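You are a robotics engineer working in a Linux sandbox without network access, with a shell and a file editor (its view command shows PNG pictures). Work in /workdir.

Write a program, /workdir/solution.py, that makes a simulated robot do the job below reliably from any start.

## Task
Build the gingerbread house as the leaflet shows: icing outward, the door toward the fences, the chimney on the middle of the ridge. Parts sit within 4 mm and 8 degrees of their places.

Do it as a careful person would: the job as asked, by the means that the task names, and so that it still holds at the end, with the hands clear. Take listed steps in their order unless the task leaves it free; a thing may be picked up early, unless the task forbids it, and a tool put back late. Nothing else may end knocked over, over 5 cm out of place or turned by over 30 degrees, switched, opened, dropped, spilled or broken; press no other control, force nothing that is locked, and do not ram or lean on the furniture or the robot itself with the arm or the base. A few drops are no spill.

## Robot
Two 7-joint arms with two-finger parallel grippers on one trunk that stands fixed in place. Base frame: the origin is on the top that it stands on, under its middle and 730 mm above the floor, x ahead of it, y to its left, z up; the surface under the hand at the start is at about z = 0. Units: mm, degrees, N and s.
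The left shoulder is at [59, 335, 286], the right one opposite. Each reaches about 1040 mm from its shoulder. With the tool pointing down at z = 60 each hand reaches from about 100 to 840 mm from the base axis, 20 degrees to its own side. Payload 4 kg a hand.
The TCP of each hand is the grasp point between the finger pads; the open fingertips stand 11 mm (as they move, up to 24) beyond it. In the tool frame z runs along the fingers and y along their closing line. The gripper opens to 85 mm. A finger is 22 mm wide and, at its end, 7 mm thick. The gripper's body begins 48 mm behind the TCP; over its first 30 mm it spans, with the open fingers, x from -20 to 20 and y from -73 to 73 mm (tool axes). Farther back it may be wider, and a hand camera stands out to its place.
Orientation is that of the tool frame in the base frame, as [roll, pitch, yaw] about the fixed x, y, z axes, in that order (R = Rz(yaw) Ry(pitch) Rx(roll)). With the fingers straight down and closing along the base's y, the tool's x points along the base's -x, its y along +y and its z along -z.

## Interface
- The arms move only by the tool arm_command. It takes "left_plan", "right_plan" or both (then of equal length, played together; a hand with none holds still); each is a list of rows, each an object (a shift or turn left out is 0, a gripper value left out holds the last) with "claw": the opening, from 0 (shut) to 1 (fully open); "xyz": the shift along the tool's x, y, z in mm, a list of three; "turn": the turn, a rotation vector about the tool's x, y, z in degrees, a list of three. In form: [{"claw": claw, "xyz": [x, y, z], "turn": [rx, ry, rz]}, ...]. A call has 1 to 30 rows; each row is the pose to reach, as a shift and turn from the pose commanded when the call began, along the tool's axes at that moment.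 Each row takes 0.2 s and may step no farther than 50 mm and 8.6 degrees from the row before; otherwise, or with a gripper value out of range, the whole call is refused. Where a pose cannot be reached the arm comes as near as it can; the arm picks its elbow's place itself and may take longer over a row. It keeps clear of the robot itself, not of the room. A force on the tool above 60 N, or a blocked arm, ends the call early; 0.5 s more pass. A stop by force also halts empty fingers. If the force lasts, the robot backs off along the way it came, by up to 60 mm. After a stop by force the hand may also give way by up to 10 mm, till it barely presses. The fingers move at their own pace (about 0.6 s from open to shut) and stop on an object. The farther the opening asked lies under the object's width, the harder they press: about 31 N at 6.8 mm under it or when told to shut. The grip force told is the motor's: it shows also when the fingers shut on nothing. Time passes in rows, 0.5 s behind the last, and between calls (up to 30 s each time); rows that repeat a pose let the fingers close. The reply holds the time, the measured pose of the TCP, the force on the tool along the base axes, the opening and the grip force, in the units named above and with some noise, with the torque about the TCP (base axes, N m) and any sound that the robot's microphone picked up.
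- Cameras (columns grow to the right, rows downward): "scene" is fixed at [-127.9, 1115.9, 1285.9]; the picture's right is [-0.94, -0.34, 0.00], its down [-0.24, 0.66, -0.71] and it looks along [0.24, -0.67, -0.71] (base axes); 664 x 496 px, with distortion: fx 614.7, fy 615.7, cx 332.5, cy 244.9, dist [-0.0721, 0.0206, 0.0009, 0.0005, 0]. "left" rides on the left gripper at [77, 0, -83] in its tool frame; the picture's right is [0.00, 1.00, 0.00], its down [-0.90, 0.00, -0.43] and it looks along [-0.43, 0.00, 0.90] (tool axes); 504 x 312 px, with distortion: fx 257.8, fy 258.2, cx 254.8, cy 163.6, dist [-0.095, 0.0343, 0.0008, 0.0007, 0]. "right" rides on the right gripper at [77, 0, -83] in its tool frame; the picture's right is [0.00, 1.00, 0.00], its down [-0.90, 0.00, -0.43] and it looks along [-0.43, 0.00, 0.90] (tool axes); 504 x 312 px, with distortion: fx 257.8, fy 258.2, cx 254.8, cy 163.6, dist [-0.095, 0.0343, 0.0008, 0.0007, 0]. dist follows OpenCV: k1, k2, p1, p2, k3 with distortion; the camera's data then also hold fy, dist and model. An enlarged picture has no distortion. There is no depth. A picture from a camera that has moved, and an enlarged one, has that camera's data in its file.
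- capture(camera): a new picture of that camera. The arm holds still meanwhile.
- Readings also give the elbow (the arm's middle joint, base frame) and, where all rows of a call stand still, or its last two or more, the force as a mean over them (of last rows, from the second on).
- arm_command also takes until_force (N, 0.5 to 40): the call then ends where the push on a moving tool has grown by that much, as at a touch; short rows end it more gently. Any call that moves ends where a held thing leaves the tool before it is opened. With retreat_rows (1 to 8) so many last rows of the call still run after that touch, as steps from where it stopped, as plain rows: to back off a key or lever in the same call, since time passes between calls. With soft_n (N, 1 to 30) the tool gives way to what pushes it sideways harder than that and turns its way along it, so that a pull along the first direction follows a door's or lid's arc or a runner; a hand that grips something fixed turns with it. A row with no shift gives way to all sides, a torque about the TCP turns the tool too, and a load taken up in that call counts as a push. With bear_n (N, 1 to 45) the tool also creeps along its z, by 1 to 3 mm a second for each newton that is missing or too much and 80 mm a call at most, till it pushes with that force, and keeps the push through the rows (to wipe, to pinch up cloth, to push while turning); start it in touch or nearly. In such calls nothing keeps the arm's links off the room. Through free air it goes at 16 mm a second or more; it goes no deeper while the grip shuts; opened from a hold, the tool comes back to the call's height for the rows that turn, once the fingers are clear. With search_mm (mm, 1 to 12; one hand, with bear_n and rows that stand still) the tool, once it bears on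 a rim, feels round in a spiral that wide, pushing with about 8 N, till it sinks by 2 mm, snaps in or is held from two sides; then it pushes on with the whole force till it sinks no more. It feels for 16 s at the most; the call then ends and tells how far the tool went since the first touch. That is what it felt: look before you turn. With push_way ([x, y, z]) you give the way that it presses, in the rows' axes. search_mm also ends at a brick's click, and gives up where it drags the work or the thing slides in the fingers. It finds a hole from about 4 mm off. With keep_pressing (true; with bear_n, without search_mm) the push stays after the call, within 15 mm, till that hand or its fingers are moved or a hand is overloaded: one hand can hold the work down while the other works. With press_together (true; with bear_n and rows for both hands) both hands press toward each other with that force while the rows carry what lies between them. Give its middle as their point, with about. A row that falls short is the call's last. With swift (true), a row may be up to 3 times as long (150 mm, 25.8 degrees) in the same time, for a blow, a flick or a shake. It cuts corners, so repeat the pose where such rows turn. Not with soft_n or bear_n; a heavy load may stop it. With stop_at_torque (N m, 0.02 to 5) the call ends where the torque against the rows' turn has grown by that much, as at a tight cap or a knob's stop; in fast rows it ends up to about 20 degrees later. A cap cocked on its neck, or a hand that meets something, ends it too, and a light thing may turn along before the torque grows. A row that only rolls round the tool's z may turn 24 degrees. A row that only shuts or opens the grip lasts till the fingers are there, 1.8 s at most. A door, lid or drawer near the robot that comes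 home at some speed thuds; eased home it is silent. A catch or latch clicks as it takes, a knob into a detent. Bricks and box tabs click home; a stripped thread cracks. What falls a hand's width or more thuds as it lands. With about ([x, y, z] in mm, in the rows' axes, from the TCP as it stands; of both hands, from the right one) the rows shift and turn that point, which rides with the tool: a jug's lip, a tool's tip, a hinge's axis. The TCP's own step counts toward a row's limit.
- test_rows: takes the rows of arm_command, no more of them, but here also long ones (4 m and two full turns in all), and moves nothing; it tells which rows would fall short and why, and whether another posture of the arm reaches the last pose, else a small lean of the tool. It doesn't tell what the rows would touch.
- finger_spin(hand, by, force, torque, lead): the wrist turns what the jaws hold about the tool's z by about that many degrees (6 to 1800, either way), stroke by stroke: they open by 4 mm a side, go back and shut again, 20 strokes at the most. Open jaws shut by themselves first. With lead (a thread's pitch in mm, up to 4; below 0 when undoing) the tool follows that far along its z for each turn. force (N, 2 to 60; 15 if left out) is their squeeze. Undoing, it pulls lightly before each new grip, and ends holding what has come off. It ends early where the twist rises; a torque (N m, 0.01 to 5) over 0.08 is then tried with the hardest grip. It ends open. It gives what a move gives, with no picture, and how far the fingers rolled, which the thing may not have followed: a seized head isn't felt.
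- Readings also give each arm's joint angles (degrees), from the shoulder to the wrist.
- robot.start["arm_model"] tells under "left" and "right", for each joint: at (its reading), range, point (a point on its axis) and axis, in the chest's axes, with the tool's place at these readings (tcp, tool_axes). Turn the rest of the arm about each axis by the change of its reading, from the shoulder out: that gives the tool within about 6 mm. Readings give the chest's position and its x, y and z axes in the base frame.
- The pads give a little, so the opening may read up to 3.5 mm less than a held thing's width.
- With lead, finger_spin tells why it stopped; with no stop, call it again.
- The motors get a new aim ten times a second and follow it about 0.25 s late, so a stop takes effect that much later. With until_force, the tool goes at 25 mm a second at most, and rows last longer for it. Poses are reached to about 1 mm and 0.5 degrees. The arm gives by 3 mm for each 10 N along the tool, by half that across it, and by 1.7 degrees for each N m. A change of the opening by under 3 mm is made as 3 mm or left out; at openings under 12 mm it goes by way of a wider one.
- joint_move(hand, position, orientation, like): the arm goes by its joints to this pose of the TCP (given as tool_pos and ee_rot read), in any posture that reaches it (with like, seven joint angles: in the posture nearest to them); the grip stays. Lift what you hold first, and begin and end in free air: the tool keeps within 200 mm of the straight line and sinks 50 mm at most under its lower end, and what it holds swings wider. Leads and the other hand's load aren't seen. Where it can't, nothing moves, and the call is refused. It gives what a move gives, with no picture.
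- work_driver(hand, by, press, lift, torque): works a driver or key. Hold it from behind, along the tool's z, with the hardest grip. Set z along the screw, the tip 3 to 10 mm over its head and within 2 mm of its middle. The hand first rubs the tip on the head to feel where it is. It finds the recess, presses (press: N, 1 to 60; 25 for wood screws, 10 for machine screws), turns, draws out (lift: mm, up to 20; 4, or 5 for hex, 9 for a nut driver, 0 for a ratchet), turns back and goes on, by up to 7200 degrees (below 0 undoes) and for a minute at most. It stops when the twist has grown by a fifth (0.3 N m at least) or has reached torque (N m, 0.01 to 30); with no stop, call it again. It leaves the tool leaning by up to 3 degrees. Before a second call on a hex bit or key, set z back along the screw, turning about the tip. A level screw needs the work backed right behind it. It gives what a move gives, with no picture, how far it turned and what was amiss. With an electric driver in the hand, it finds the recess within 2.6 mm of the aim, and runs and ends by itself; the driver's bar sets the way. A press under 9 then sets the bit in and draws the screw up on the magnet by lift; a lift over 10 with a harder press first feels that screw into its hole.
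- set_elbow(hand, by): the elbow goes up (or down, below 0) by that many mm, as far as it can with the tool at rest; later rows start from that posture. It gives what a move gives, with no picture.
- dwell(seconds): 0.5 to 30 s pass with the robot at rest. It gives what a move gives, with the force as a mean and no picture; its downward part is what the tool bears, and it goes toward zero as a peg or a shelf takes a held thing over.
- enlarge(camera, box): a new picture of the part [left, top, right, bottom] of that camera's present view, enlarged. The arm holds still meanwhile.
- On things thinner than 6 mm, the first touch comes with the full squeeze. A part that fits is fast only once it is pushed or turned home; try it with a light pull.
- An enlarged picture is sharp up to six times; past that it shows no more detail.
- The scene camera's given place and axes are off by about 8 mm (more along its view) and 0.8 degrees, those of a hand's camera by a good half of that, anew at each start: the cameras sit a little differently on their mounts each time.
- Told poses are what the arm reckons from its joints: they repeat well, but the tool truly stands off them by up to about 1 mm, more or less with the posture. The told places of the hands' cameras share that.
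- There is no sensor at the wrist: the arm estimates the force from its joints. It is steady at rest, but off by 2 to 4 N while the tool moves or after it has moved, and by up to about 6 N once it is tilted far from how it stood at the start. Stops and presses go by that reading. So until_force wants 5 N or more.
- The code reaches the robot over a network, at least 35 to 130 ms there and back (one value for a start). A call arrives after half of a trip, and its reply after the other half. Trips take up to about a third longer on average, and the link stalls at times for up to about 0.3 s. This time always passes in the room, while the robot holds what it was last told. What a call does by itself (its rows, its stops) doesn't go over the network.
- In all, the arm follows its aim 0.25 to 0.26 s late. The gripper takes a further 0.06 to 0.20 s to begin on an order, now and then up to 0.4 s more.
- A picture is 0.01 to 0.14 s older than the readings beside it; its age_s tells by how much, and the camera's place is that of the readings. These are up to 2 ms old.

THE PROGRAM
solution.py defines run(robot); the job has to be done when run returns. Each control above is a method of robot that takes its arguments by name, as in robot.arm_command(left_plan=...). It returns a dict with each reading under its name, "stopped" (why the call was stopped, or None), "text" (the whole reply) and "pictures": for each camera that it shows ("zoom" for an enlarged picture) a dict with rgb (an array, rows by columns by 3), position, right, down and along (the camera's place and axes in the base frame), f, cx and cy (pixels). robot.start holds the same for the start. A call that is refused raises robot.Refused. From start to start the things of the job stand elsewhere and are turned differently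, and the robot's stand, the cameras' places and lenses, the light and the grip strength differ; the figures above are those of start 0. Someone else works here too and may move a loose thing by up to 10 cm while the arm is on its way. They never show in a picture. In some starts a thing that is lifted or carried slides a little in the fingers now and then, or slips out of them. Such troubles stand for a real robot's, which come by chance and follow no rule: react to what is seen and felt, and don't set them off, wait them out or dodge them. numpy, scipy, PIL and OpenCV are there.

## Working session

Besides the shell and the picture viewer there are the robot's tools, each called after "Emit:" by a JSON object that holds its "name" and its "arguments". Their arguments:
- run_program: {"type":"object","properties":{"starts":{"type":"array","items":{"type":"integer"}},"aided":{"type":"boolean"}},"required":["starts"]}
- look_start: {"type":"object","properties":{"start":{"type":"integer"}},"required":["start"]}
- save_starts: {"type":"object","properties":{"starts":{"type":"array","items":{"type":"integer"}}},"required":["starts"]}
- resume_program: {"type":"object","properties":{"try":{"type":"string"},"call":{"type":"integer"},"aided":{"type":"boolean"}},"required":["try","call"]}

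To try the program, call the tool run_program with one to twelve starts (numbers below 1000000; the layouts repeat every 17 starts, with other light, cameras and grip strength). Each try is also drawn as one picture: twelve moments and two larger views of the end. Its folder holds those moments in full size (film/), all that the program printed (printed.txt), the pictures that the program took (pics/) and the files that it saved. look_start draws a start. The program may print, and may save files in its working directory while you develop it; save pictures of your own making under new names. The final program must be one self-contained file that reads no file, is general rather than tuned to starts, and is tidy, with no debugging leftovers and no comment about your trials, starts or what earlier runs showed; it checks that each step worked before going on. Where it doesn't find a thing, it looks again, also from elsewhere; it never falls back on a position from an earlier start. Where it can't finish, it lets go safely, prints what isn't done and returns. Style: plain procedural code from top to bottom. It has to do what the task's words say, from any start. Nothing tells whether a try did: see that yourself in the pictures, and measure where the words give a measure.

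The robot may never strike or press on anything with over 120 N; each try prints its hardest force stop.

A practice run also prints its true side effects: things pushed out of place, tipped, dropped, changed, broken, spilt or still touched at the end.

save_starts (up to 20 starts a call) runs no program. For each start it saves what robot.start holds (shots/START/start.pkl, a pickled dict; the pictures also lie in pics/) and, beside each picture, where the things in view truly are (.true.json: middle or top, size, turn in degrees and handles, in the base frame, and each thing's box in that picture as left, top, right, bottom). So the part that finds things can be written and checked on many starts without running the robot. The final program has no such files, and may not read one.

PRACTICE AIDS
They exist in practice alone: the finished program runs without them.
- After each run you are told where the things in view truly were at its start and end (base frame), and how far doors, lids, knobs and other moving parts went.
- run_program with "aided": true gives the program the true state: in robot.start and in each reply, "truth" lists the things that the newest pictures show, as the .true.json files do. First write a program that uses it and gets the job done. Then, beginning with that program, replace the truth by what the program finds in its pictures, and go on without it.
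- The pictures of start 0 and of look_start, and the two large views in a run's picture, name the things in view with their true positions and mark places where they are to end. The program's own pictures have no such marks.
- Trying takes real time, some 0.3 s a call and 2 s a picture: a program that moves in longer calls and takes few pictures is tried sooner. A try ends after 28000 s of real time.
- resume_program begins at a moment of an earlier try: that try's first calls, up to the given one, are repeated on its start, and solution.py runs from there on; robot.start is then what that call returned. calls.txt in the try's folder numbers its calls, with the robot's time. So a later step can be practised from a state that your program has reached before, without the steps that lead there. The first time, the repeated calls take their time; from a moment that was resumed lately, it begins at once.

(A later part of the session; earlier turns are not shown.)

View /tmp/m.png

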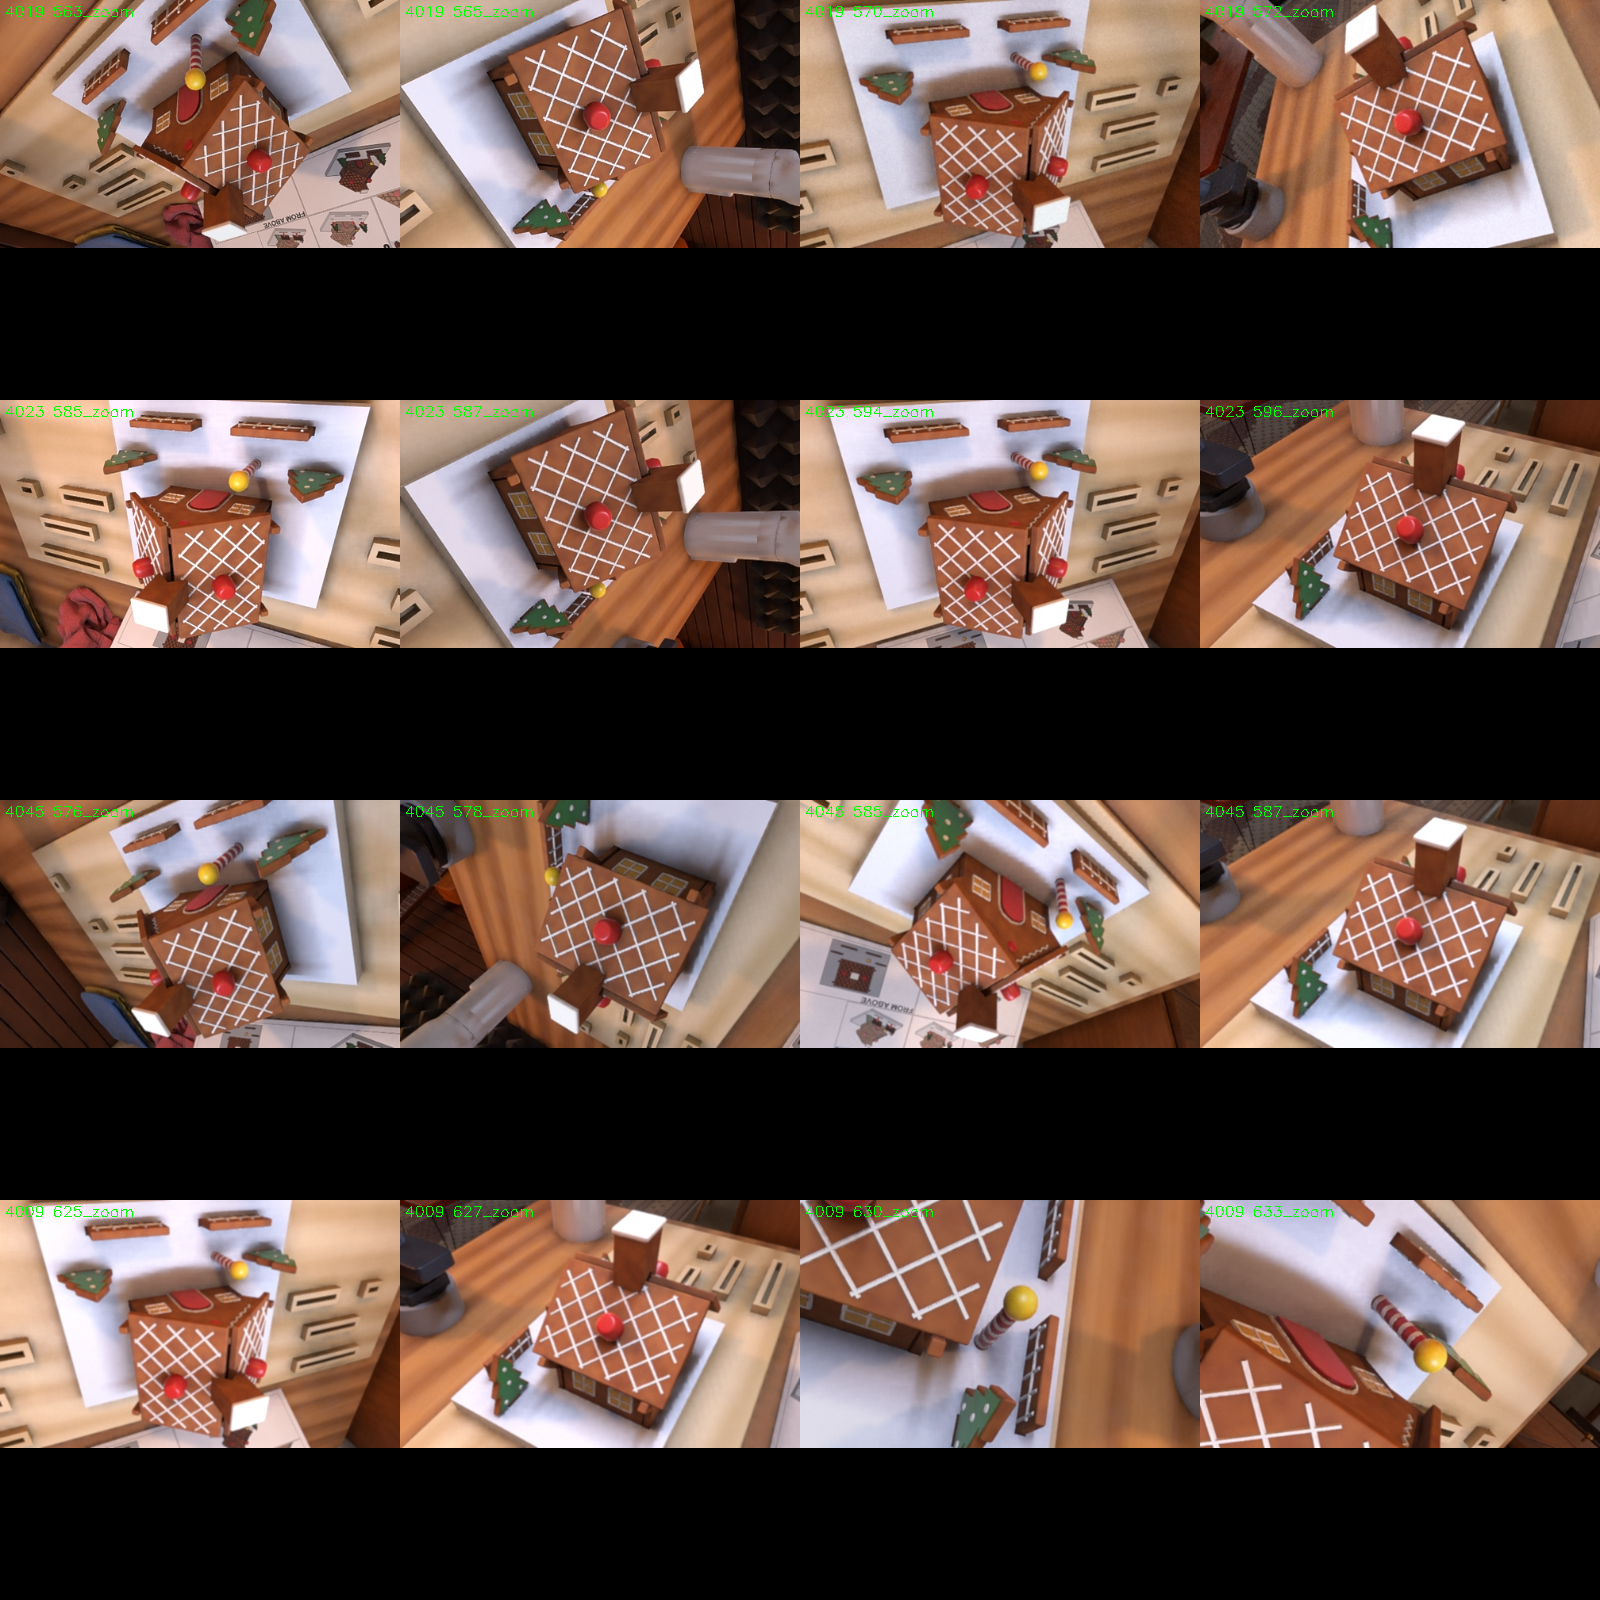

